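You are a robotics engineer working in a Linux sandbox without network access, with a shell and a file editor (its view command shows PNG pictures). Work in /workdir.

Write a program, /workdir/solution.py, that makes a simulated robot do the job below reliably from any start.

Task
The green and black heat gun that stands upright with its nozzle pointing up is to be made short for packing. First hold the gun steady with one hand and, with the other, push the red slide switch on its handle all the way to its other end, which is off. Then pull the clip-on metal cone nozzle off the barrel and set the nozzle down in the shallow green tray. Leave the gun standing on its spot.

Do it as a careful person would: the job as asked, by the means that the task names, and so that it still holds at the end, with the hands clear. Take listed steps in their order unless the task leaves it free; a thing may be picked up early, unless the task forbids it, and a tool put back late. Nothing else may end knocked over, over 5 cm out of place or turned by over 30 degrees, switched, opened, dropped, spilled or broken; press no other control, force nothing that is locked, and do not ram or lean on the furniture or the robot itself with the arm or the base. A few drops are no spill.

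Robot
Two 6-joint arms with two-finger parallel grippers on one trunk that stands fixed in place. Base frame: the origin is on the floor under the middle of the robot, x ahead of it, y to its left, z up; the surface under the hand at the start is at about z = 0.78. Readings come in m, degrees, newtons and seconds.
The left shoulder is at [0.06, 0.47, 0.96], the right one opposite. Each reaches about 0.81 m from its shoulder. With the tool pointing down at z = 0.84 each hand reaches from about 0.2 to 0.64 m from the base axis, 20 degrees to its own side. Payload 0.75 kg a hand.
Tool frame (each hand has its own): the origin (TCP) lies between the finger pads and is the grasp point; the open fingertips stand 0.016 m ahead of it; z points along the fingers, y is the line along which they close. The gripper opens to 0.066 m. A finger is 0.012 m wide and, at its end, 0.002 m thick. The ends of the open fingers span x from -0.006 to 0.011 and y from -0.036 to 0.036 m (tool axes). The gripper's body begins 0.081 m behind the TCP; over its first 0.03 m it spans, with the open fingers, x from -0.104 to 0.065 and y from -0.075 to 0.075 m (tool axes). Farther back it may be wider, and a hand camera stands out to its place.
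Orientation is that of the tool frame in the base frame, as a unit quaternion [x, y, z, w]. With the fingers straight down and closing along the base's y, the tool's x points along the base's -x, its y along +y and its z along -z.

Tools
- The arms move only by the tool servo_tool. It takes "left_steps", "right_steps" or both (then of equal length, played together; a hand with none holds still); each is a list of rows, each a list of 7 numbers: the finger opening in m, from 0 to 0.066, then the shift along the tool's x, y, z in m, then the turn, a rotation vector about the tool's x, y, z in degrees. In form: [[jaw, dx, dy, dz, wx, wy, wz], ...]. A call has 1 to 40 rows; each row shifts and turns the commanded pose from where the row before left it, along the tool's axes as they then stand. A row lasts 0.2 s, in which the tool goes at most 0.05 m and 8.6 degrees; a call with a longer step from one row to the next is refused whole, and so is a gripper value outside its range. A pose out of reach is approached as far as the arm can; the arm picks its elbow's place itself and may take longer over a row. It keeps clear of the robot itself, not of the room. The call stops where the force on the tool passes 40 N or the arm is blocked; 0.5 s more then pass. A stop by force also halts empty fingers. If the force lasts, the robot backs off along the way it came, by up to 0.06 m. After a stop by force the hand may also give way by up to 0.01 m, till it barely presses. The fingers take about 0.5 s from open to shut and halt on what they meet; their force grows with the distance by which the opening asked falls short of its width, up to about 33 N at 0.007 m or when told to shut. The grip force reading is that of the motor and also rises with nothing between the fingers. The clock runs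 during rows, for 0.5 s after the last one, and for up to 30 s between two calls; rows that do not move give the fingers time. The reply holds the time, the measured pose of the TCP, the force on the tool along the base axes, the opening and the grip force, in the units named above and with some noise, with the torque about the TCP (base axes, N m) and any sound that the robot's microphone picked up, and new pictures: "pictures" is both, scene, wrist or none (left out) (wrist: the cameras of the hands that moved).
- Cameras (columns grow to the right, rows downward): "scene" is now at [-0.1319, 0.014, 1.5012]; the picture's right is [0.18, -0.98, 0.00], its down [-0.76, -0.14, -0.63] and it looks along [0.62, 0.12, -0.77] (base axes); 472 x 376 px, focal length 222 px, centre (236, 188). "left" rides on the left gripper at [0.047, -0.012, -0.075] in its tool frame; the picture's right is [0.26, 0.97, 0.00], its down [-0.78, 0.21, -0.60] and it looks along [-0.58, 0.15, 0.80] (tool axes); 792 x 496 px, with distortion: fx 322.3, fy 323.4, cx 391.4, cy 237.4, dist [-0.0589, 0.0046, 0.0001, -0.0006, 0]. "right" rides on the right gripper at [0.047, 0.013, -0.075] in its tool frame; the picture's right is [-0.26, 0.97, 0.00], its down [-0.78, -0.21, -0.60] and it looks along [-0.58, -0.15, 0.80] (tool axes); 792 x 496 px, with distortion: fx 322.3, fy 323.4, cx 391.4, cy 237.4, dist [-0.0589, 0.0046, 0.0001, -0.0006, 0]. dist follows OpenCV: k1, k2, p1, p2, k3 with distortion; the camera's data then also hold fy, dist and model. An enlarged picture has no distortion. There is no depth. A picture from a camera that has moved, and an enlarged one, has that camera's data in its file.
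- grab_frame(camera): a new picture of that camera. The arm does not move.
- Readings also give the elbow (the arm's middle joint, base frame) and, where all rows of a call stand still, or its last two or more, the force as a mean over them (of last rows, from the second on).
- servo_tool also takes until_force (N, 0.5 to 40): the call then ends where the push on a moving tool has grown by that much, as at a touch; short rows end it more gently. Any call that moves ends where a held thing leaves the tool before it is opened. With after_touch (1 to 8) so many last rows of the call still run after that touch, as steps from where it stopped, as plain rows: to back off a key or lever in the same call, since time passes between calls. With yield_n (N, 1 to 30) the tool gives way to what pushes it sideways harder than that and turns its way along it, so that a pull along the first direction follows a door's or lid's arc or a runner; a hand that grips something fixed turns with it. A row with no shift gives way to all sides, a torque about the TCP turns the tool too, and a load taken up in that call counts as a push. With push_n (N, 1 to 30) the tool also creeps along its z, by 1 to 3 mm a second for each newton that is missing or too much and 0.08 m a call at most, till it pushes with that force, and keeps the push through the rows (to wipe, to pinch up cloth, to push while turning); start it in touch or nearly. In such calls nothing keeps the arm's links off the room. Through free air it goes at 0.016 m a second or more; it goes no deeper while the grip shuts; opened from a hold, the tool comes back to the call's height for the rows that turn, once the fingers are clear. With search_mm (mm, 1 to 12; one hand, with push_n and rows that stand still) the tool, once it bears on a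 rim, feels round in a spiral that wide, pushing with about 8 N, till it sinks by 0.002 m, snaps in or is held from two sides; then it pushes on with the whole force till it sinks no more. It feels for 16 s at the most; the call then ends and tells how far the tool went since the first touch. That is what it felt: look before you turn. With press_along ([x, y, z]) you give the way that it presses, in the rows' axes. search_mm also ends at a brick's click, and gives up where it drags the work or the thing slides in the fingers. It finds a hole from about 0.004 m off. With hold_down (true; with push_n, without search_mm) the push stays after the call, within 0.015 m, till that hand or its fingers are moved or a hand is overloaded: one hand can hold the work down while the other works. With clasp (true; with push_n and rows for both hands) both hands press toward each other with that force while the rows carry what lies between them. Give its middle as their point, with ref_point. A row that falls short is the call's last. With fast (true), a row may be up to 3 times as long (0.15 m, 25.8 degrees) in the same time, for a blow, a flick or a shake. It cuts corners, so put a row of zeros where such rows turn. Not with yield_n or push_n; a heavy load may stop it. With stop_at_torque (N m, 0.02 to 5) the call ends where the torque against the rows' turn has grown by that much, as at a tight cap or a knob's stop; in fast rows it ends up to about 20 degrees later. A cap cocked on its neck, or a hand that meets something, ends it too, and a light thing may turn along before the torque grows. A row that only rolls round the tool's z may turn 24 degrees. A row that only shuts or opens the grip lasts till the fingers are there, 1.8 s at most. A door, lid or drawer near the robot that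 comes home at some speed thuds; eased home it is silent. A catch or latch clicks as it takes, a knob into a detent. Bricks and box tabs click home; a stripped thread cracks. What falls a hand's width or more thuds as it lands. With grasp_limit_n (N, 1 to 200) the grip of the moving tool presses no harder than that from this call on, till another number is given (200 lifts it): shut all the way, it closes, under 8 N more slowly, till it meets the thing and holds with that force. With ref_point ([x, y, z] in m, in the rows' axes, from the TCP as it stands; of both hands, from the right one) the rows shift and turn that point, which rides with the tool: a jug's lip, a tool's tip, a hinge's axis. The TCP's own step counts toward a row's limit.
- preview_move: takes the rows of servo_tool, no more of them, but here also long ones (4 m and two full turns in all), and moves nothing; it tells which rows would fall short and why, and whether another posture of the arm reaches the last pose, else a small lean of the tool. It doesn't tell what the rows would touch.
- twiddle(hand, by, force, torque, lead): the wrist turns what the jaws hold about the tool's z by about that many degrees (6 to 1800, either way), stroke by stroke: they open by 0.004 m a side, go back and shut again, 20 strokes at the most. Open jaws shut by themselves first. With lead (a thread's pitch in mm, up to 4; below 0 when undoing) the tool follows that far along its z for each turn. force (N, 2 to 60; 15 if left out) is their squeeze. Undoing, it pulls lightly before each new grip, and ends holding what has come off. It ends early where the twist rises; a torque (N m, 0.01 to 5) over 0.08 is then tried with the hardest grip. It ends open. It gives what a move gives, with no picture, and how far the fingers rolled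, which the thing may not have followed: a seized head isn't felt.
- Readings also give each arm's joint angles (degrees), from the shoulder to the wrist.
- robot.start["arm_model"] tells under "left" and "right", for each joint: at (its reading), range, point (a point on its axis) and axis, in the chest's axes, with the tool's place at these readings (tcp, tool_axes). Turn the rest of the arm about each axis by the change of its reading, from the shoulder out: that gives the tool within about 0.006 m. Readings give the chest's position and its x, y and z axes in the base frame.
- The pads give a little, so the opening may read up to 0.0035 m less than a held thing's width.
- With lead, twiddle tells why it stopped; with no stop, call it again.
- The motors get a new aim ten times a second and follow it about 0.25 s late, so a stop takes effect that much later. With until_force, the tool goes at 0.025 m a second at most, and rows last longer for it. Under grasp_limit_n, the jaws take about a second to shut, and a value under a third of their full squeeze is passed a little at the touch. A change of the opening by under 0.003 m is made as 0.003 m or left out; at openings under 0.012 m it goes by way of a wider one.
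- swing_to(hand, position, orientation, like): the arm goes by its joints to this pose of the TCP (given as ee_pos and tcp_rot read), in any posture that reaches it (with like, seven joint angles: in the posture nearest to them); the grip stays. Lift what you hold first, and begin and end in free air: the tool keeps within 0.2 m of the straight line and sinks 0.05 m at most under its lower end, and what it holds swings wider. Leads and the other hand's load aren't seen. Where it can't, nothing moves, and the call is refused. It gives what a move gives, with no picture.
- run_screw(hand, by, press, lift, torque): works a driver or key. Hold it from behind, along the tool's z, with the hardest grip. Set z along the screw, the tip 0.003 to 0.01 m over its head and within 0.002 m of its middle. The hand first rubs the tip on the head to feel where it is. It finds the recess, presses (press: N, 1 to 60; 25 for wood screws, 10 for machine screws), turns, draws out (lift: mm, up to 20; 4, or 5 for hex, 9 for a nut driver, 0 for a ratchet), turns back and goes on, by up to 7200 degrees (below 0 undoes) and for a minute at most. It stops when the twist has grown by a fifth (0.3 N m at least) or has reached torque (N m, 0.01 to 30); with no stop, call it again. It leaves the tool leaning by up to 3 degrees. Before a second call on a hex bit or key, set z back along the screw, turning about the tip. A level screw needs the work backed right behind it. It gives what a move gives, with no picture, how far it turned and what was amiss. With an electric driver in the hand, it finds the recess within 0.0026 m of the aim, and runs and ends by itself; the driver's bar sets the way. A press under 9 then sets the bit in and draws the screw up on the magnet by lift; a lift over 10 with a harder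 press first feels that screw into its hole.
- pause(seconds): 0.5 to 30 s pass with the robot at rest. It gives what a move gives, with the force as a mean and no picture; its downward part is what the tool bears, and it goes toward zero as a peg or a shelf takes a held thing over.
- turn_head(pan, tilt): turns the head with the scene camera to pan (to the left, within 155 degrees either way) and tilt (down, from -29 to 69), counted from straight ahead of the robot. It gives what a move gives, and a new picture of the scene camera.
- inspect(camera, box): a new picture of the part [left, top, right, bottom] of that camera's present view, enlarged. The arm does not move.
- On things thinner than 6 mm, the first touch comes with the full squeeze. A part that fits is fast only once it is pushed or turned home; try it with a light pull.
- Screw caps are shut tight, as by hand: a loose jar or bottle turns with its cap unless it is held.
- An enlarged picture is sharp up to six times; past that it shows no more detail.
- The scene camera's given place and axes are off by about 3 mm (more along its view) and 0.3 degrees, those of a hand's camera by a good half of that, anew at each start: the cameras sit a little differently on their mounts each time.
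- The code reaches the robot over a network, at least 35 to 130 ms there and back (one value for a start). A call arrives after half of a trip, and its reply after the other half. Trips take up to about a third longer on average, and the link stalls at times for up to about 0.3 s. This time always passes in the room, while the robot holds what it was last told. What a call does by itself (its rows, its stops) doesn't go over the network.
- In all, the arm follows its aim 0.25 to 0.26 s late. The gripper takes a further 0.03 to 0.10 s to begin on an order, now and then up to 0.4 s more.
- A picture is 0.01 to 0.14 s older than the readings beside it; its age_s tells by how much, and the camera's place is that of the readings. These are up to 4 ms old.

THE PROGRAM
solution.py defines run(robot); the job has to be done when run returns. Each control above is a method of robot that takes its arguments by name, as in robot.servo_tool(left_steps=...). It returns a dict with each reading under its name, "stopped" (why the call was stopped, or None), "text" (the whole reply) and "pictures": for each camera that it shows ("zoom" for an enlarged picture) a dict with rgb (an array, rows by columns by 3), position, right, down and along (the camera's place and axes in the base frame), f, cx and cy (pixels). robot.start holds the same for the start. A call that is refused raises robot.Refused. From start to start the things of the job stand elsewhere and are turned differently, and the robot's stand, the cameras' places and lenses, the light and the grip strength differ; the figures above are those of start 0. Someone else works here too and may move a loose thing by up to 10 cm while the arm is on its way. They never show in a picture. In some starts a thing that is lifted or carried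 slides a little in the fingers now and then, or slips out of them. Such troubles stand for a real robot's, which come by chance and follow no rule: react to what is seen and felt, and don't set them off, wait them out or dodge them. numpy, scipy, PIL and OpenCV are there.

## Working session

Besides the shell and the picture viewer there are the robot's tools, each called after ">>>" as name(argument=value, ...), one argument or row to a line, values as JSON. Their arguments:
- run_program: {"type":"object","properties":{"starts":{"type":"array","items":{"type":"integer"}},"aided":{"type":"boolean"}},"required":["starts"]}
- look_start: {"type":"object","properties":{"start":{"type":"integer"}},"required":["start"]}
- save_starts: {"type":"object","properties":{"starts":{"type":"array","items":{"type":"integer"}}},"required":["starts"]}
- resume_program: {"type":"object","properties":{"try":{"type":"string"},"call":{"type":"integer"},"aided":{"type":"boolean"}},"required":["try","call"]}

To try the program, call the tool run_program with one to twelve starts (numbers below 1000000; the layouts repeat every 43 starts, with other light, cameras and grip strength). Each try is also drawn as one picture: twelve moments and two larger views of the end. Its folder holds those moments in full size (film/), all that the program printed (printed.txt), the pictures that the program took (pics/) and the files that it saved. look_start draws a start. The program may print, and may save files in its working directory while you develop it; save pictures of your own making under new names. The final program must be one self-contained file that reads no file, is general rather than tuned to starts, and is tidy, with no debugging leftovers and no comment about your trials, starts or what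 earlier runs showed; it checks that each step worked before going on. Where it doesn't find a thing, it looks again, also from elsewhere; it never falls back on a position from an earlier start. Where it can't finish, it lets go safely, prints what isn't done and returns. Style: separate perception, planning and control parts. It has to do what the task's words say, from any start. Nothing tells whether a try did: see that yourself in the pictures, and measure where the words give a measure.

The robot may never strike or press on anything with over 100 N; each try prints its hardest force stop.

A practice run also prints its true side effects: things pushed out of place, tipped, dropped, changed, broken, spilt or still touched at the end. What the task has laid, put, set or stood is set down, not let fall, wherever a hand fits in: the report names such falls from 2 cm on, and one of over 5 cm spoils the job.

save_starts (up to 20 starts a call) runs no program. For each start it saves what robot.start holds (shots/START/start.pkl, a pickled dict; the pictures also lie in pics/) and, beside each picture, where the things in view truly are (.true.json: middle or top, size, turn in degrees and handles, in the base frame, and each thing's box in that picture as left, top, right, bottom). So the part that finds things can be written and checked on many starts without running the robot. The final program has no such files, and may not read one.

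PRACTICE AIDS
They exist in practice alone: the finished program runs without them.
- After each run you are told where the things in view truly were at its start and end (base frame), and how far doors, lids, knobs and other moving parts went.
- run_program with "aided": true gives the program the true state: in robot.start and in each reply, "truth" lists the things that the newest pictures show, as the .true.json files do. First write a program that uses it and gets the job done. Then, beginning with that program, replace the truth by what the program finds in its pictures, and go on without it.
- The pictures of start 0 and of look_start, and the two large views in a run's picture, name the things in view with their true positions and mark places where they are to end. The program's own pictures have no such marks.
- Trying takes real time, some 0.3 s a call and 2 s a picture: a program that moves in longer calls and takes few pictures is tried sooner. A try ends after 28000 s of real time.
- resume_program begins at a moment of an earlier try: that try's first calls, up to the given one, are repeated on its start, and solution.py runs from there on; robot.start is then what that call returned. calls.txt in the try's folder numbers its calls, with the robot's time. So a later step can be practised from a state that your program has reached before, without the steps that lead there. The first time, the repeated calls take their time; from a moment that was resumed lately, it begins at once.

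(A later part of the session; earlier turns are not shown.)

```bash
cd /workdir && cat parts/00_head.py parts/10_kin.py parts/20_shapes.py parts/30_vision.py
```

```text
import functools
import itertools

import cv2
import numpy as np
from scipy import ndimage
from scipy.sparse.csgraph import dijkstra
from scipy.spatial.distance import cdist
from scipy.spatial.transform import Rotation

UP = np.array([0.0, 0.0, 1.0])
BENCH = 0.78


def unit(v):
    v = np.asarray(v, float)
    return v / np.linalg.norm(v, axis=-1, keepdims=True)


def rot(vec):
    """Rotation matrix of a rotation vector in radians."""
    return Rotation.from_rotvec(vec).as_matrix()


def rotvec(matrix):
    return Rotation.from_matrix(matrix).as_rotvec()


def pose(position, matrix=None):
    T = np.eye(4)
    T[:3, 3] = position
    if matrix is not None:
        T[:3, :3] = matrix
    return T


def inv(T):
    return pose(-T[:3, :3].T @ T[:3, 3], T[:3, :3].T)


def apply(T, points):
    return np.asarray(points, float) @ T[:3, :3].T + T[:3, 3]


def shifted(T, shift):
    """The pose T moved by a shift in base axes."""
    return pose(T[:3, 3] + shift, T[:3, :3])


def backed(T, distance):
    """The tool pose T drawn back along its fingers."""
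    return shifted(T, -distance * T[:3, 2])


def standing(x, y, yaw):
    """The pose of something that stands on the bench."""
    return pose([x, y, BENCH], rot([0, 0, yaw]))


def heading(vector):
    return np.arctan2(vector[1], vector[0])


def tilt_of(T):
    """By how many degrees a pose's z leans from the vertical."""
    return np.degrees(np.arccos(np.clip(T[2, 2], -1, 1)))


def distance_between(one, other):
    """How far two poses of the gun differ, at its barrel or half way along its handle."""
    return np.linalg.norm((one - other) @ [[0, 0.08], [0, 0], [0, 0], [1, 1]], axis=0).max()


def tool_axes(azimuth, pitch, roll):
    """Fingers toward azimuth, pitched down; at roll 0 they close level with the camera below (radians)."""
    z = np.array([np.cos(pitch) * np.cos(azimuth), np.cos(pitch) * np.sin(azimuth), -np.sin(pitch)])
    y = np.array([-np.sin(azimuth), np.cos(azimuth), 0.0])
    x = np.cross(y, z)
    c, s = np.cos(roll), np.sin(roll)
    return np.column_stack([c * x + s * y, c * y - s * x, z])


def line(start, end, step, degrees):
    """Poses from just after start up to end, at most step metres and so many degrees apart."""
    shift, turn = end[:3, 3] - start[:3, 3], rotvec(start[:3, :3].T @ end[:3, :3])
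    count = int(max(1, np.ceil(np.linalg.norm(shift) / step), np.ceil(np.degrees(np.linalg.norm(turn)) / degrees)))
    return [pose(start[:3, 3] + shift * t, start[:3, :3] @ rot(turn * t)) for t in np.arange(1, count + 1) / count]


class Trouble(Exception):
    """A step could not be done."""


class Kinematics:
    """One arm: waist, shoulder, elbow and a spherical wrist. Angles are in radians."""
    UPPER, FORE, HAND = np.array([0.0596, 0.3]), 0.3, 0.1997

    def __init__(self, model, chest):
        used = [j for j, (lo, hi) in enumerate(model['range']) if hi > lo]
        self.used = used
        self.limits = np.radians(np.array(model['range'])[used])
        self.shoulder = np.array(model['point'][1]) + chest
        self.sign = float(np.sign(model['axis'][0][2]))

    def from_reading(self, degrees):
        return np.radians(np.array(degrees)[self.used])

    def to_reading(self, q):
        out = np.zeros(7)
        out[self.used] = np.degrees(q)
        return out.tolist()

    @staticmethod
    def _rz(a):
        c, s = np.cos(a), np.sin(a)
        return np.array([[c, -s, 0], [s, c, 0], [0, 0, 1.0]])

    @staticmethod
    def _ry(a):
        c, s = np.cos(a), np.sin(a)
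        return np.array([[c, 0, s], [0, 1.0, 0], [-s, 0, c]])

    def forward(self, q):
        """Tool pose, elbow and wrist."""
        upper = self._rz(self.sign * q[0]) @ self._ry(q[1])
        elbow = self.shoulder + upper @ [self.UPPER[0], 0, self.UPPER[1]]
        fore = upper @ self._ry(q[2])
        wrist = elbow + self.FORE * fore[:, 2]
        R = fore @ self._rz(self.sign * q[3]) @ self._ry(q[4]) @ self._rz(self.sign * q[5])
        return pose(wrist + self.HAND * R[:, 2], R), elbow, wrist

    def solutions(self, T, margin=0.0):
        """Elbow-up postures that reach the tool pose T with this margin to the joints' ends."""
        d = T[:3, 3] - self.HAND * T[:3, 2] - self.shoulder
        upper, lean = np.hypot(*self.UPPER), np.arctan2(*self.UPPER)
        span = np.linalg.norm(d)
        cos_bend = (span ** 2 - upper ** 2 - self.FORE ** 2) / (2 * upper * self.FORE)
        if abs(cos_bend) > 1:
            return []
        bend, waist = np.arccos(cos_bend), np.arctan2(d[1], d[0])
        lift = np.arctan2(np.hypot(d[0], d[1]), d[2]) - lean - np.arctan2(
            self.FORE * np.sin(bend), upper + self.FORE * cos_bend)
        W = (self._rz(waist) @ self._ry(lift + bend + lean)).T @ T[:3, :3]
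        found = []
        for s in (1, -1):
            q = np.array([self.sign * waist, lift, bend + lean,
                          self.sign * np.arctan2(s * W[1, 2], s * W[0, 2]),
                          s * np.arccos(np.clip(W[2, 2], -1, 1)),
                          self.sign * np.arctan2(s * W[2, 1], -s * W[2, 0])])
            if np.all(q > self.limits[:, 0] + margin) and np.all(q < self.limits[:, 1] - margin):
                found.append(q)
        return found

    def nearest(self, T, like, margin=0.0):
        found = self.solutions(T, margin)
        return min(found, key=lambda q: np.abs(q - like).sum()) if found else None

    def jacobian(self, q):
        """Shift of the TCP for each joint's turn."""
        here = self.forward(q)[0][:3, 3]
        return np.column_stack([(self.forward(q + 1e-6 * step)[0][:3, 3] - here) / 1e-6 for step in np.eye(6)])


# ----------------------------------------------------------------------------------------------
# Shapes. The gun's frame stands on the bench under the barrel, with x along the handle.
# ----------------------------------------------------------------------------------------------

BACKGROUND, BLACK, GREEN, RED, BLUE, METAL, CAGE, DARK_BLUE, HOLE = range(9)

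SLOPE = 0.411
SLIDE = np.array([-np.cos(SLOPE), 0.0, np.sin(SLOPE)])
SLIDE_NORMAL = np.array([np.sin(SLOPE), 0.0, np.cos(SLOPE)])
SWITCH_ON = np.array([0.0761, 0.0, 0.0886])
SWITCH_HALF = np.array([0.006, 0.0081, 0.0072])
SWITCH_TRAVEL = 0.016
HANDLE = pose([0, 0, 0.0883], rot([0, np.pi / 2 + 0.397, 0]))
GRIP_BORDER = 0.0545 + 0.005 * np.minimum(np.cos(np.arange(24) * np.pi / 12), 0) ** 2
BARREL_WIDTH = 0.056
COLLAR_WIDTH = 0.039
COLLAR = np.array([0.0, 0.0, 0.0095])
CAGE_TOP, NOZZLE_FOOT = 0.232, 0.236
NOZZLE_LYING = np.radians(108.5)
NOZZLE_PROFILE = [(0.0, 0.0194), (0.0023, 0.0194), (0.009, 0.0194), (0.0158, 0.0194),
                  (0.0432, 0.0063), (0.06, 0.0048), (0.06, 0.0039), (0.06, 0.001)]
TRAY_HALF = np.array([0.12, 0.085])
TRAY_HEIGHT, TRAY_FLOOR = 0.03, 0.004


def oval(a, b=None, power=2.0):
    t = np.arange(24) * np.pi / 12
    c, s = np.cos(t), np.sin(t)
    r = (np.abs(c) ** power + np.abs(s) ** power) ** (-1 / power)
    return np.column_stack([a * r * c, (b or a) * r * s])


def octagon(a, b, cut):
    half = np.array([[a, b - cut], [a - cut, b], [cut - a, b], [-a, b - cut]])
    return np.vstack([half, -half])


def loft(sections, colours, place=np.eye(4)):
    """Closed mesh through (height, outline) sections: corners, triangles and their colours."""
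    k, n = len(sections[0][1]), len(sections)
    corners = np.vstack([np.c_[xy, np.full(k, z)] for z, xy in sections]
                        + [[0, 0, sections[0][0]], [0, 0, sections[-1][0]]])
    faces, paint = [], []
    for j in range(k):
        after = (j + 1) % k
        for i in range(n - 1):
            a, b = i * k + j, i * k + after
            faces += [(a, b, b + k), (a, b + k, a + k)]
            paint += [colours[i]] * 2
        faces += [(n * k, after, j), (n * k + 1, (n - 1) * k + j, (n - 1) * k + after)]
        paint += [colours[0], colours[-1]]
    return apply(place, corners), np.array(faces), np.array(paint)


def block(half, cut, colour, place):
    a, b, h = half
    end, side = octagon(a - cut, b - cut, 1e-5), octagon(a, b, cut)
    return loft([(-h, end), (cut - h, side), (h - cut, side), (h, end)], [colour] * 3, place)


def nozzle_part(place=np.eye(4), band=BLUE):
    return loft([(z, oval(r)) for z, r in NOZZLE_PROFILE], [METAL, band] + [METAL] * 4 + [HOLE], place)


def switch_part(slid):
    return block(SWITCH_HALF, 0.0022, RED, pose(SWITCH_ON + slid * SLIDE, rot([0, SLOPE, 0])))


@functools.lru_cache(maxsize=8)
def gun_shape(slid=0.0, nozzle=True):
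    """The gun with its switch slid so far toward off (None leaves the switch out)."""
    parts = [
        loft([(0, oval(0.0305, 0.0315, 3.2)), (0.0146, oval(0.0362, power=3.2)), (0.0939, oval(0.036, power=3.2)),
              (0.123, oval(0.0364, 0.039, 2.3)), (0.1547, oval(0.0291)), (0.195, oval(0.0279)),
              (CAGE_TOP, oval(0.027))], [BLACK, GREEN, BLACK, BLACK, BLACK, CAGE]),
        loft([(0.02, oval(0.0238, 0.0197, 2.6)), (GRIP_BORDER, oval(0.0238, 0.0197, 2.6)),
              (0.11, oval(0.0243, 0.0207, 2.6)), (0.1513, oval(0.0225, 0.0194, 2.6))], [GREEN, BLACK, BLACK], HANDLE),
        block([0.0109, 0.0355, 0.025], 0.0065, BLACK, pose([0.1548, 0, 0.025])),
        loft([(CAGE_TOP, oval(0.017)), (NOZZLE_FOOT if nozzle else 0.252, oval(0.017))], [METAL])]
    if slid is not None:
        parts.append(switch_part(slid))
    if nozzle:
        parts.append(nozzle_part(NOZZLE_SEAT))
    return Shape(parts)


class Shape:
    """A coloured triangle mesh that tells which of its edges a camera sees."""

    def __init__(self, parts):
        first = np.cumsum([0] + [len(corners) for corners, _, _ in parts])
        self.corners = np.vstack([p[0] for p in parts])
        self.faces = np.vstack([p[1] + n for p, n in zip(parts, first)])
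        self.paint = np.concatenate([p[2] for p in parts])
        sides = np.sort(self.faces[:, [0, 1, 1, 2, 2, 0]].reshape(-1, 2), axis=1)
        order = np.lexsort(sides.T)
        self.edges, self.edge_faces = sides[order[::2]], (order // 3).reshape(-1, 2)

    def outline(self, view, place, spacing=5):
        """Points on the visible silhouette and colour borders, their outward directions in the
        picture, and the colours inside and outside of them."""
        Q = apply(inv(view.T) @ place, self.corners)
        a, b, c = (Q[self.faces[:, i]] for i in range(3))
        normal = np.cross(b - a, c - a)
        offset = np.sum(normal * a, axis=1)
        front = offset < 0
        one, two = self.edge_faces.T
        border = front[one] & front[two] & (self.paint[one] != self.paint[two])
        drawn = np.flatnonzero(((front[one] != front[two]) | border) & (Q[self.edges, 2].min(axis=1) > 0.02))
        uv = view.project(Q)
        run = uv[self.edges[:, 1]] - uv[self.edges[:, 0]]
        length = np.minimum(np.linalg.norm(run[drawn], axis=1), 40 * spacing)
        ends = np.cumsum(length)
        marks = np.arange(spacing / 2, length.sum(), spacing)
        index = np.searchsorted(ends, marks)
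        edge, t = drawn[index], ((ends[index] - marks) / length[index])[:, None]
        start, end = self.edges[edge].T
        X = Q[start] * (1 - t) + Q[end] * t
        a, b, c = a[front], b[front], c[front]
        through = (X @ np.cross(a, b).T <= 0) & (X @ np.cross(b, c).T <= 0) & (X @ np.cross(c, a).T <= 0)
        depth = offset[front] / (X @ normal[front].T - 1e-18)
        covered = (through & (depth > 0) & (depth < 1 - 0.002 / np.linalg.norm(X, axis=1)[:, None])).any(axis=1)
        keep = ~covered & view.contains(view.project(X), 4)
        edge, t, start, end = edge[keep], t[keep], start[keep], end[keep]
        inner = np.where(front[one[edge]], one[edge], two[edge])
        outer = one[edge] + two[edge] - inner
        outward = unit(run[edge][:, ::-1] * [1, -1] + 1e-9)
        outward *= -np.sign(np.sum(outward * (uv[self.faces[inner]].mean(axis=1) - uv[start]), axis=1))[:, None]
        points = self.corners[start] * (1 - t) + self.corners[end] * t
        return points, outward, self.paint[inner], np.where(front[outer], self.paint[outer], BACKGROUND)


NOZZLE_SEAT = pose([0, 0, NOZZLE_FOOT])
NOZZLE_BALLS = np.array([(0, 0, 0.01, 0.021), (0, 0, 0.05, 0.012)])
NOZZLE = Shape([nozzle_part(band=DARK_BLUE)])
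SEATED_NOZZLE = Shape([nozzle_part(NOZZLE_SEAT), loft([(0.14, oval(0.029)), (CAGE_TOP, oval(0.027))], [CAGE])])


class Solid:
    """A union of boxes with rounded edges, each given as (pose of its middle, half sizes, radius)."""

    def __init__(self, boxes):
        self.boxes = list(boxes)
        self.frames = np.array([inv(T) for T, _, _ in self.boxes])
        self.radius = np.array([[radius] for _, _, radius in self.boxes])
        self.core = np.array([[half] for _, half, _ in self.boxes]) - self.radius[..., None]

    def gap(self, balls):
        """The least distance from these balls (x, y, z, radius)."""
        local = balls[:, :3] @ self.frames[:, :3, :3].transpose(0, 2, 1) + self.frames[:, None, :3, 3]
        over = np.abs(local) - self.core
        distance = np.linalg.norm(np.maximum(over, 0), axis=2) + np.minimum(over.max(axis=2), 0)
        return np.min(distance - self.radius - balls[:, 3])

    def corners(self, pad=0.0):
        signs = np.array(list(itertools.product((-1, 1), repeat=3)))
        return [apply(T, signs * (np.array(half) + pad)) for T, half, _ in self.boxes]


def upright_box(low, high, radius=0.0):
    return pose(np.add(low, high) / 2), np.subtract(high, low) / 2, radius


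def gun_solid(place):
    boxes = [upright_box([-0.037, -0.038, 0], [0.037, 0.038, 0.145], 0.02),
             upright_box([-0.028, -0.028, 0.1], [0.028, 0.028, 0.24], 0.028),
             upright_box([-0.019, -0.019, 0.2], [0.019, 0.019, 0.276], 0.019),
             upright_box([-0.007, -0.007, 0.25], [0.007, 0.007, 0.298], 0.007),
             (HANDLE @ pose([0, 0, 0.08]), [0.024, 0.021, 0.08], 0.014),
             upright_box([0.143, -0.036, 0], [0.166, 0.036, 0.051], 0.004),
             (pose(SWITCH_ON, rot([0, SLOPE, 0])), SWITCH_HALF, 0.002)]
    return Solid((place @ T, half, radius) for T, half, radius in boxes)


def tray_walls(place):
    (a, b), h, wall = TRAY_HALF, TRAY_HEIGHT, 0.008
    boxes = [upright_box([-a, -b, 0], [wall - a, b, h]), upright_box([a - wall, -b, 0], [a, b, h]),
             upright_box([-a, -b, 0], [a, wall - b, h]), upright_box([-a, b - wall, 0], [a, b, h])]
    return [(place @ T, half, radius) for T, half, radius in boxes]


# The robot is modelled as balls (x, y, z, radius). A finger's cross-sections in the tool
# frame are z, lowest x, highest x and thickness.
FINGER = np.array([(0.016, -0.002, 0.0085, 0.0025), (-0.04, -0.015, 0.024, 0.02),
                   (-0.05, -0.018, 0.033, 0.023), (-0.07, -0.02, 0.033, 0.023)])
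FINGER_TIP = np.array([0.0032, 0.0, 0.016])
HAND_BALLS = np.array([(x, y, -0.088, 0.017) for x in (-0.02, 0, 0.02) for y in np.linspace(-0.062, 0.062, 7)]
                      + [(0.054, y, -0.083, 0.014) for y in (-0.012, 0.012)]
                      + [(-0.085, y, -0.103, 0.024) for y in (-0.01, 0.01)] + [(-0.05, 0, -0.117, 0.022)]
                      + [(0, 0, z, 0.036) for z in (-0.125, -0.15, -0.175, -0.2)])


@functools.lru_cache(maxsize=64)
def finger_balls(opening):
    balls = []
    for z in (0.0145, 0.01, 0.004, -0.004, -0.014, -0.026, -0.04, -0.055):
        low, high, thick = (np.interp(-z, -FINGER[:, 0], FINGER[:, k]) for k in (1, 2, 3))
        balls += [(x, side * (opening + thick) / 2, z, thick / 2)
                  for side in (1, -1) for x in np.linspace(low + thick / 2, high - thick / 2, 3)]
    return np.array(balls)


def finger_pieces(opening, pad=0.0):
    """Convex pieces of both fingers, as corner points in the tool frame."""
    return [np.array([[x, side * (opening / 2 + y), z + pad]
                      for z, low, high, thick in pair
                      for x in np.linspace(low - pad, high + pad, 3) for y in (-pad, thick + pad)])
            for side in (1, -1) for pair in zip(FINGER, FINGER[1:])]


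def fingertip_shape(opening):
    """The front part of both fingers as a hand's camera sees it."""
    sections = [(z, np.array([[low, -0.001], [high, -0.001], [high, thick - 0.001], [low, thick - 0.001]]) - [FINGER_TIP[0], 0])
                for z, low, high, thick in ((-0.015, -0.009, 0.0156, 0.0114), (0.016, -0.002, 0.0081, 0.002))]
    return Shape([loft([(z, (xy * [1, side])[::side]) for z, xy in sections], [BLACK],
                       pose([FINGER_TIP[0], side * (opening / 2 + 0.0014), 0])) for side in (1, -1)])


def placed(T, balls):
    return np.column_stack([apply(T, balls[:, :3]), balls[:, 3]])


def arm_balls(kin, q, opening):
    """The balls of an arm's fingers and those of the rest of it, in the base frame."""
    T, elbow, wrist = kin.forward(q)
    links = np.vstack([np.linspace([*wrist, 0.04], [*elbow, 0.045], 8)[1:],
                       np.linspace([*elbow, 0.05], [*kin.shoulder, 0.05], 5)[1:]])
    return placed(T, finger_balls(round(opening, 3))), np.vstack([placed(T, HAND_BALLS), links])


def ball_gap(one, other):
    return np.min(cdist(one[:, :3], other[:, :3]) - one[:, 3:] - other[:, 3])


# ----------------------------------------------------------------------------------------------
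# Perception
# ----------------------------------------------------------------------------------------------

class View:
    """A picture with its camera's data. Its cover holds for each pixel the distance of anything known to be in the way."""

    def __init__(self, picture):
        self.rgb = cv2.GaussianBlur(np.float32(picture['rgb']), (0, 0), 0.7)
        self.size = np.array(self.rgb.shape[1::-1])
        self.focal = np.array([picture['f'], picture.get('fy', picture['f'])])
        self.centre = np.array([picture['cx'], picture['cy']]) - 0.5
        self.dist = np.array(picture.get('dist', np.zeros(5)), float)
        axes = np.column_stack([picture['right'], picture['down'], picture['along']])
        self.T = pose(picture['position'], Rotation.from_matrix(axes).as_matrix())
        self.cover = np.full(self.rgb.shape[:2], np.inf, np.float32)

    def project(self, points):
        """Pixels of points in the camera's frame."""
        xy = points[..., :2] / np.maximum(points[..., 2:], 1e-3)
        r2 = np.minimum(np.sum(xy * xy, axis=-1, keepdims=True), 4.0)
        return self.focal * xy * (1 + r2 * (self.dist[0] + r2 * self.dist[1])) + self.centre

    def pixels(self, points):
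        """Pixels of points in the base frame."""
        return self.project(apply(inv(self.T), points))

    def rays(self, pixels):
        """Directions in the base frame that these pixels look along."""
        seen = xy = (np.asarray(pixels, float) - self.centre) / self.focal
        for _ in range(6):
            r2 = np.sum(xy * xy, axis=-1, keepdims=True)
            xy = seen / (1 + r2 * (self.dist[0] + r2 * self.dist[1]))
        return unit(np.concatenate([xy, np.ones_like(xy[..., :1])], axis=-1)) @ self.T[:3, :3].T

    def point_at(self, pixel, height):
        """The point at this height that a pixel shows."""
        ray = self.rays(pixel)
        return self.T[:3, 3] + ray * (height - self.T[2, 3]) / ray[2]

    def contains(self, pixels, margin=0):
        return np.all((pixels >= margin) & (pixels <= self.size - 1 - margin), axis=-1)

    def sample(self, image, pixels):
        """Values of an image of this view's size at the nearest pixels."""
        at = np.clip(np.round(pixels).astype(int), 0, self.size - 1)
        return image[at[..., 1], at[..., 0]]

    def hide(self, pieces, place=np.eye(4)):
        """Blanks out what these convex pieces cover."""
        for piece in pieces:
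            points = apply(inv(self.T) @ place, piece)
            points = points[points[:, 2] > 0.005]
            if len(points) > 2:
                hull = cv2.convexHull(np.clip(self.project(points), -4000, 4000).astype(np.int32))
                cv2.fillConvexPoly(self.cover, hull, 0)

    def add_cover(self, balls):
        rays = self.rays(np.stack(np.meshgrid(*[np.arange(1.5, n, 4) for n in self.size]), -1))
        sight = balls[:, :3] - self.T[:3, 3]
        tangent = np.sqrt(np.maximum(np.sum(sight ** 2, axis=1) - balls[:, 3] ** 2, 0))
        depth = np.where((rays @ sight.T > tangent) & (tangent > 0), tangent, np.inf).min(axis=2)
        self.cover = np.minimum(self.cover, cv2.resize(np.float32(depth), self.size.tolist(), interpolation=cv2.INTER_NEAREST))

    def green(self):
        """How surely each pixel has the bright green of the gun and the tray, from 0 to 1."""
        r, g, b = np.moveaxis(self.rgb, 2, 0)
        return np.clip(((g - np.maximum(r, b)) / (g + 8) - 0.28) / 0.12, 0, 1)

    def free(self, pixels, distance=np.inf):
        """Whether nothing is in the way at these pixels, up to a distance."""
        return self.contains(pixels) & (self.sample(self.cover, pixels) >= distance)


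DARKNESS = np.array([-1, -1, -1]) / 3
TINTS = {GREEN: np.array([-0.5, 1, -0.5]), RED: np.array([1, -0.5, -0.5]), BLUE: np.array([-1.5, 0, 1.5]),
         DARK_BLUE: np.array([-1.2, 0, 1.2]) + 0.7 * DARKNESS, HOLE: DARKNESS}
VIVID = (RED, BLUE, DARK_BLUE)


def edge_signals(inner, outer):
    """For each outline point, the mix of colour channels that should fall on the way outward."""
    mix = np.outer(outer == BACKGROUND, DARKNESS)
    for colour, tint in TINTS.items():
        mix[inner == colour] = tint
        mix[outer == colour] = -tint
    return mix


def depth_needed(view, points, inner, outer):
    """How far the sight must be free at outline points. A black edge does not show before the black robot."""
    black = np.isin(inner, (BLACK, CAGE)) & (outer == BACKGROUND)
    return np.where(black, np.inf, np.linalg.norm(points - view.T[:3, 3], axis=1))


def find_edges(view, shape, place, reach):
    """Looks across the predicted outline, reach pixels either way, for the edges of the picture.
    Returns the outline's points, their directions, the pixels found and each one's weight."""
    points, outward, inner, outer = shape.outline(view, place)
    mix, pixels = edge_signals(inner, outer), view.pixels(apply(place, points))
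    depth = depth_needed(view, apply(place, points), inner, outer)
    use = mix.any(axis=1) & view.free(pixels, depth)
    points, outward, inner, outer, mix, pixels, depth = (
        v[use] for v in (points, outward, inner, outer, mix, pixels, depth))
    if not use.any():
        return points, outward, pixels, np.zeros(0)
    steps = np.arange(-reach - 1.5, reach + 1.6, 0.5)
    across = pixels[:, None] + steps[:, None] * outward[:, None]
    along = (outward[:, ::-1] * [1, -1])[:, None]
    profile = sum(cv2.remap(view.rgb, np.float32(across + k * along), None, cv2.INTER_LINEAR,
                            borderMode=cv2.BORDER_REPLICATE) for k in (-1.5, 0, 1.5)) / 3
    signal = np.einsum('nsk,nk->ns', profile, mix)
    fall = (signal[:, :-4] - signal[:, 4:]) / (profile.mean(axis=(1, 2))[:, None] + 20)
    fall = np.where(((inner == METAL) & (outer == BACKGROUND))[:, None], np.abs(fall), fall)
    steps = steps[2:-2]
    row = np.arange(len(fall))
    best = np.argmax((fall * np.exp(-0.5 * (steps / reach) ** 2))[:, 1:-1], axis=1) + 1
    before, peak, after = fall[row, best - 1], fall[row, best], fall[row, best + 1]
    offset = steps[best] + 0.5 * np.clip(0.5 * (before - after) / (before - 2 * peak + after - 1e-9), -1, 1)
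    found = pixels + offset[:, None] * outward
    clear = (peak > 0.06) & (peak >= before) & (peak >= after) & view.free(found, depth)
    trust = np.select([inner == CAGE, np.isin(inner, VIVID) | np.isin(outer, VIVID)], [0.5, 1.5], 1.0)
    return points, outward, found, clear * np.minimum(peak / 0.2, 1) * trust


def best_shifts(view, shape, place, reach, count):
    """The shifts in the picture, up to reach pixels, at which the outline matches best, with their scores."""
    points, outward, inner, outer = shape.outline(view, place, 8)
    pixels, mix = view.pixels(apply(place, points)), edge_signals(inner, outer)
    pad = int(reach) + 12
    soft = np.pad(cv2.GaussianBlur(view.rgb, (0, 0), 3), ((pad, pad), (pad, pad), (0, 0)), 'edge')
    level = soft.mean(axis=2) + 20
    tinted, dark, cover = soft / level[..., None], -0.5 * np.log(level), np.pad(view.cover, pad)
    depths = depth_needed(view, apply(place, points), inner, outer)
    shifts = np.arange(-(int(reach) // 3), int(reach) // 3 + 1) * 3
    score = np.zeros((len(shifts), len(shifts)))
    for pixel, way, channels, colour, depth in zip(pixels, outward, mix, inner, depths):
        if channels.any():
            inside, outside = (np.ix_(v + pad + shifts, u + pad + shifts)
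                               for u, v in np.round([pixel - 5 * way, pixel + 5 * way]).astype(int))
            fall = dark[inside] - dark[outside] if channels.sum() else (tinted[inside] - tinted[outside]) @ channels
            fall = np.abs(fall) if colour == METAL and channels.sum() else fall
            free = np.minimum(cover[inside], cover[outside]) >= depth
            score += np.clip(fall / 0.25, -0.3, 1) * free * (3 if colour == RED else 1)
    rows, columns = np.nonzero(score == ndimage.maximum_filter(score, 5))
    order = np.argsort(-score[rows, columns])[:count]
    return [(np.array([shifts[columns[i]], shifts[rows[i]]]), score[rows[i], columns[i]]) for i in order]


class Fit:
    """A shape's pose as found in a picture, the share of its outline that matched, and how many points did."""

    def __init__(self, place, share, support):
        self.place, self.share, self.support = place, share, support

    def good(self, share=0.3):
        return self.share > share and self.support >= 25

    def merit(self):
        return self.share * np.sqrt(self.support)


def refine_pose(view, shape, prior, pivot, spread, start=None, reaches=(12, 8, 5, 3, 3)):
    """Fits the outline to the picture. The pose may leave the prior by a turn about the pivot and a
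    shift; spread holds the six standard deviations of these, in base axes."""
    def moved(x):
        turn = rot(x[:3])
        return pose(pivot + x[3:] - turn @ pivot, turn) @ prior

    spread, x = np.asarray(spread, float), np.zeros(6)
    if start is not None:
        change = start @ inv(prior)
        x = np.r_[rotvec(change[:3, :3]), apply(change, pivot) - pivot]
    share = support = 0
    for reach in reaches:
        points, outward, found, weight = find_edges(view, shape, moved(x), reach)
        if np.count_nonzero(weight) < 12:
            return Fit(prior, 0, 0)

        def misses(x):
            return np.sum((view.pixels(apply(moved(x), points)) - found) * outward, axis=1)

        miss, scale = misses(x), reach / 4
        slopes = np.column_stack([(misses(x + 1e-6 * e) - miss) / 1e-6 for e in np.eye(6)])
        step = np.zeros(6)
        for i in range(10):
            soft = scale * (3 if i < 2 else 1)
            w = 0.3 * weight ** 2 / (soft ** 2 + (miss + slopes @ step) ** 2)
            step = np.linalg.solve(slopes.T @ (slopes * w[:, None]) + np.diag(spread ** -2),
                                   -slopes.T @ (w * miss) - x / spread ** 2)
        x = x + step
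        distance = np.linalg.norm(apply(moved(x), points) - view.T[:3, 3], axis=1)
        matched = (np.abs(misses(x)) < np.maximum(1.5, 0.001 * view.focal[0] / distance)) & (weight > 0)
        share, support = matched.mean(), int(matched.sum())
    return Fit(moved(x), share, support)


def search_pose(view, shape, prior, pivot, spread, reach):
    """Like refine_pose, for a prior that may be reach pixels off."""
    points = shape.outline(view, prior, 8)[0]
    if len(points) < 10:
        return Fit(prior, 0, 0)
    eye, middle = view.T[:3, 3], apply(prior, points.mean(axis=0))
    pixel, distance = view.pixels(middle), np.linalg.norm(middle - eye)
    fits = [refine_pose(view, shape, prior, pivot, spread,
                        shifted(prior, eye + distance * view.rays(pixel + shift) - middle), (16, 12, 8, 5, 3, 3))
            for shift, _ in best_shifts(view, shape, prior, reach, 3)]
    return max(fits, key=lambda fit: fit.support * fit.share)
```

```bash
cd /workdir && cat parts/35_scene.py
```

```text
CELL = 0.005
GRID = np.stack(np.meshgrid(np.arange(0.15, 0.85, CELL), np.arange(-1.0, 0.9, CELL), [BENCH], indexing='ij'), -1)[:, :, 0]


def from_above(view, image, shift=(0, 0, 0)):
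    """An image of the view laid out over the bench's grid, and which cells the view shows."""
    points = apply(inv(view.T), GRID + shift)
    pixels = view.project(points)
    return (cv2.remap(np.float32(image), np.float32(pixels), None, cv2.INTER_LINEAR),
            view.free(pixels) & (points[..., 2] > 0.3 * np.linalg.norm(points, axis=-1)))


class Bench:
    """The light strip of the work top: its near and far edge and its brightness."""
    WIDTH = 0.365

    def __init__(self, view):
        rgb, seen = from_above(view, view.rgb)
        seen &= np.abs(GRID[..., 1]) < 0.6
        light = rgb.min(axis=2)
        self.level = np.percentile(light[seen], 85)
        self.colour = np.median(rgb[seen & (light >= self.level)], axis=0)
        bare = seen & (light > 0.65 * self.level) & (np.ptp(rgb / self.colour, axis=2) < 0.1)
        share = np.minimum(bare.sum(axis=1) / np.maximum(seen.sum(axis=1), 20), 0.4)
        strips = np.convolve(share, np.ones(round(self.WIDTH / CELL)) * CELL / self.WIDTH, 'valid')
        self.found = strips.max() > 0.25
        self.near = GRID[np.argmax(strips), 0, 0]
        self.far = self.near + self.WIDTH
        self.cells = (GRID[..., 0] > self.near + 0.01) & (GRID[..., 0] < self.far - 0.01)

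    def dark(self, view):
        """How surely each pixel is black, from 0 to 1."""
        return np.clip((0.6 - view.rgb.max(axis=2) / self.level) / 0.2, 0, 1)


def gun_candidates(view, bench):
    """Places where a narrow green body seems to stand under a black barrel, the likeliest first."""
    green, dark = view.green(), bench.dark(view)
    sight = GRID - view.T[:3, 3]
    toward = unit(sight * [1, 1, 0])
    side = np.cross(UP, toward)

    def mean(image, heights, offsets, depth):
        return np.mean([np.multiply(*from_above(view, image, z * UP + y * side - depth * toward))
                        for z in heights for y in offsets], axis=0)

    body = mean(green, (0.025, 0.05, 0.075), (-0.03, -0.015, 0, 0.015, 0.03), 0.025)
    barrel = mean(dark, (0.12, 0.15, 0.18), (-0.015, 0, 0.015), 0.025)
    under = mean(green, (-0.02,), (-0.02, 0, 0.02), 0.04)
    beside = np.minimum(*(mean(np.maximum(green, dark), (0.03, 0.06), (y,), 0) for y in (-0.055, 0.055)))
    score = ndimage.gaussian_filter(np.sqrt(body) * barrel * (1 - under) * (1 - beside), 1) * bench.cells
    peaks = (score == ndimage.maximum_filter(score, 15)) & (score > 0.15)
    return GRID[peaks][np.argsort(-score[peaks])][:3]


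def fit_standing(view, shape, places, reach):
    """The best fit of a thing on the bench, begun from the best matching of these places."""
    starts = []
    for place in places:
        points = shape.outline(view, place, 8)[0]
        for shift, score in best_shifts(view, shape, place, reach, 1) if len(points) > 10 else []:
            middle = apply(place, points.mean(axis=0))
            moved = view.point_at(view.pixels(middle) + shift, middle[2])
            starts.append((score - 0.3 * len(points), shifted(place, moved - middle)))
    starts.sort(key=lambda start: -start[0])
    fits = [refine_pose(view, shape, place, place[:3, 3], [0.005, 0.005, 0.3, 0.02, 0.02, 0.001])
            for _, place in starts[:5]]
    return max(fits, key=Fit.merit, default=Fit(places[0], 0, 0))


def fit_gun(view, shape, place, widest):
    """The gun near a place, turned from it by up to so many degrees."""
    for turns, reach in ((np.arange(-widest, widest + 1, 15), 36), (np.arange(-12, 13, 3), 3)):
        fit = fit_standing(view, shape, [place @ pose([0, 0, 0], rot(turn * UP)) for turn in np.radians(turns)], reach)
        place = fit.place = standing(*apply(fit.place, 0.12 * UP)[:2], heading(fit.place[:, 0]))
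    return fit


def green_evidence(view):
    """For each cell of the grid: 1 where the tray's green is seen, -1 where not, 0 where hidden."""
    green, seen = from_above(view, view.green(), 0.6 * TRAY_HEIGHT * UP)
    return np.float32((2 * green - 1) * seen)


def tray_has_moved(view, tray):
    evidence = green_evidence(view)
    outside = (np.abs(apply(inv(tray), GRID)[..., :2]) - TRAY_HALF).max(axis=2)
    wrong = ((outside < -0.02) & (evidence < -0.5)) | ((outside > 0.02) & (outside < 0.12) & (evidence > 0.5))
    return ndimage.binary_opening(wrong, np.ones((2, 2))).sum() * CELL ** 2 > 0.0015


def find_tray(view):
    """The tray's pose, or None."""
    evidence = green_evidence(view)
    offsets = np.stack(np.meshgrid(*[np.arange(-36, 37) * CELL] * 2, indexing='ij'), -1)
    best = (0.4 * 4 * TRAY_HALF.prod() / CELL ** 2, None)
    for yaw in np.radians(np.arange(0, 180, 4)):
        outside = (np.abs(offsets @ rot([0, 0, yaw])[:2, :2]) - TRAY_HALF).max(axis=2)
        inside, ring = np.float32(outside < 0.003), np.float32((outside >= 0.003) & (outside < 0.025))
        score = (cv2.filter2D(evidence, -1, inside, borderType=cv2.BORDER_CONSTANT)
                 - cv2.filter2D(np.maximum(evidence, 0), -1, ring, borderType=cv2.BORDER_CONSTANT))
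        if score.max() > best[0]:
            best = score.max(), standing(*GRID[score == score.max()][0, :2], yaw)
    return best[1]


def find_clutter(view, bench):
    """Boxes round the large dark things on the bench that the view does not hide."""
    dark, seen = from_above(view, bench.dark(view) - view.green())
    patches, _ = ndimage.label(ndimage.binary_opening((dark > 0.5) & seen & bench.cells, np.ones((7, 7))))
    return [upright_box(GRID[rows.start, columns.start] - [CELL, CELL, 0],
                        GRID[rows.stop - 1, columns.stop - 1] + [CELL, CELL, 0.125])
            for rows, columns in ndimage.find_objects(patches)]


def nozzle_candidates(view, bench, count):
    """Points where something small stands out from the lengthwise stripes of the bench, the likeliest first."""
    light, seen = from_above(view, np.log(cv2.blur(view.rgb, (3, 3)) + 15), 0.012 * UP)
    odd = np.abs(light - ndimage.median_filter(light, (1, 21, 1))).max(axis=2)
    near_by = (GRID[..., 0] > bench.near - 0.02) & (GRID[..., 0] < bench.far + 0.1)
    score = ndimage.gaussian_filter(np.clip(odd - 0.1, 0, 0.4) * (seen & near_by), 2)
    peaks = (score == ndimage.maximum_filter(score, 13)) & (score > 0.015)
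    return GRID[peaks][np.argsort(-score[peaks])][:count] + 0.012 * UP


def fit_loose_nozzle(view, point, floor):
    """The nozzle near a point, standing or fallen onto its side, or leaning a little from either."""
    fits = []
    for tilt, turns in ((0, [0]), (NOZZLE_LYING, np.radians(np.arange(0, 360, 15)))):
        axes = [rot(turn * UP) @ rot([0, tilt, 0]) for turn in turns]
        height = floor - nozzle_part(pose([0, 0, 0], axes[0]))[0][:, 2].min()
        places = [pose([*(point - 0.01 * R[:, 2])[:2], height], R) for R in axes]
        fit = fit_standing(view, NOZZLE, places, 0.024 * view.focal[0] / np.linalg.norm(point - view.T[:3, 3]))
        leaning = refine_pose(view, NOZZLE, fit.place, apply(fit.place, COLLAR), [0.2] * 3 + [0.005, 0.005, 0.002])
        fits.append(leaning if leaning.merit() > 1.2 * fit.merit() else fit)
    return max(fits, key=Fit.merit)


def fit_held_nozzle(view, tool, held):
    """The nozzle in the fingers, between which it may have slid or swivelled from the way it was held."""
    fits = []
    for angle, slid in itertools.product(np.radians(np.arange(-48, 49, 12)), (0, 0.005, 0.01)):
        collar, turn = apply(held, COLLAR - slid * UP), rot([0, angle, 0]) @ held[:3, :3]
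        fits.append(refine_pose(view, NOZZLE, tool @ pose(collar - turn @ COLLAR, turn), apply(tool, collar),
                                [0.1] * 3 + [0.003] * 3, reaches=(20, 14, 8, 5, 3, 3)))
    return max(fits, key=Fit.merit)


def fit_fingers(picture, tool, opening):
    """How far the open fingers seem shifted in the tool's frame, because the camera is not quite
    where it is said to be, and the weight of this finding."""
    view = View(picture)
    view.T = inv(tool) @ view.T
    fit = refine_pose(view, fingertip_shape(opening), np.eye(4), FINGER_TIP, [0.002] * 3 + [0.0025] * 3, None, (16, 12, 8, 5, 3))
    return apply(fit.place, FINGER_TIP) - FINGER_TIP, fit.support ** 4


def switch_position(view, gun):
    """How far the switch has slid toward off, or None if too little of it is seen."""
    r, g, b = np.moveaxis(view.rgb, 2, 0)
    red = np.clip(((r - np.maximum(g, b)) / (r + 8) - 0.3) / 0.15, 0, 1)
    evidence, best = (2 * red - 1) * (view.cover > 0), (0.45, None)
    for slid in np.arange(-0.003, SWITCH_TRAVEL + 0.0031, 0.0005):
        mask = np.zeros(red.shape, np.uint8)
        corners = view.pixels(apply(gun, switch_part(slid)[0]))
        cv2.fillConvexPoly(mask, cv2.convexHull(np.round(16 * corners).astype(np.int32)), 1, shift=4)
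        if mask.any() and evidence[mask > 0].mean() > best[0]:
            best = evidence[mask > 0].mean(), slid
    return best[1]
```

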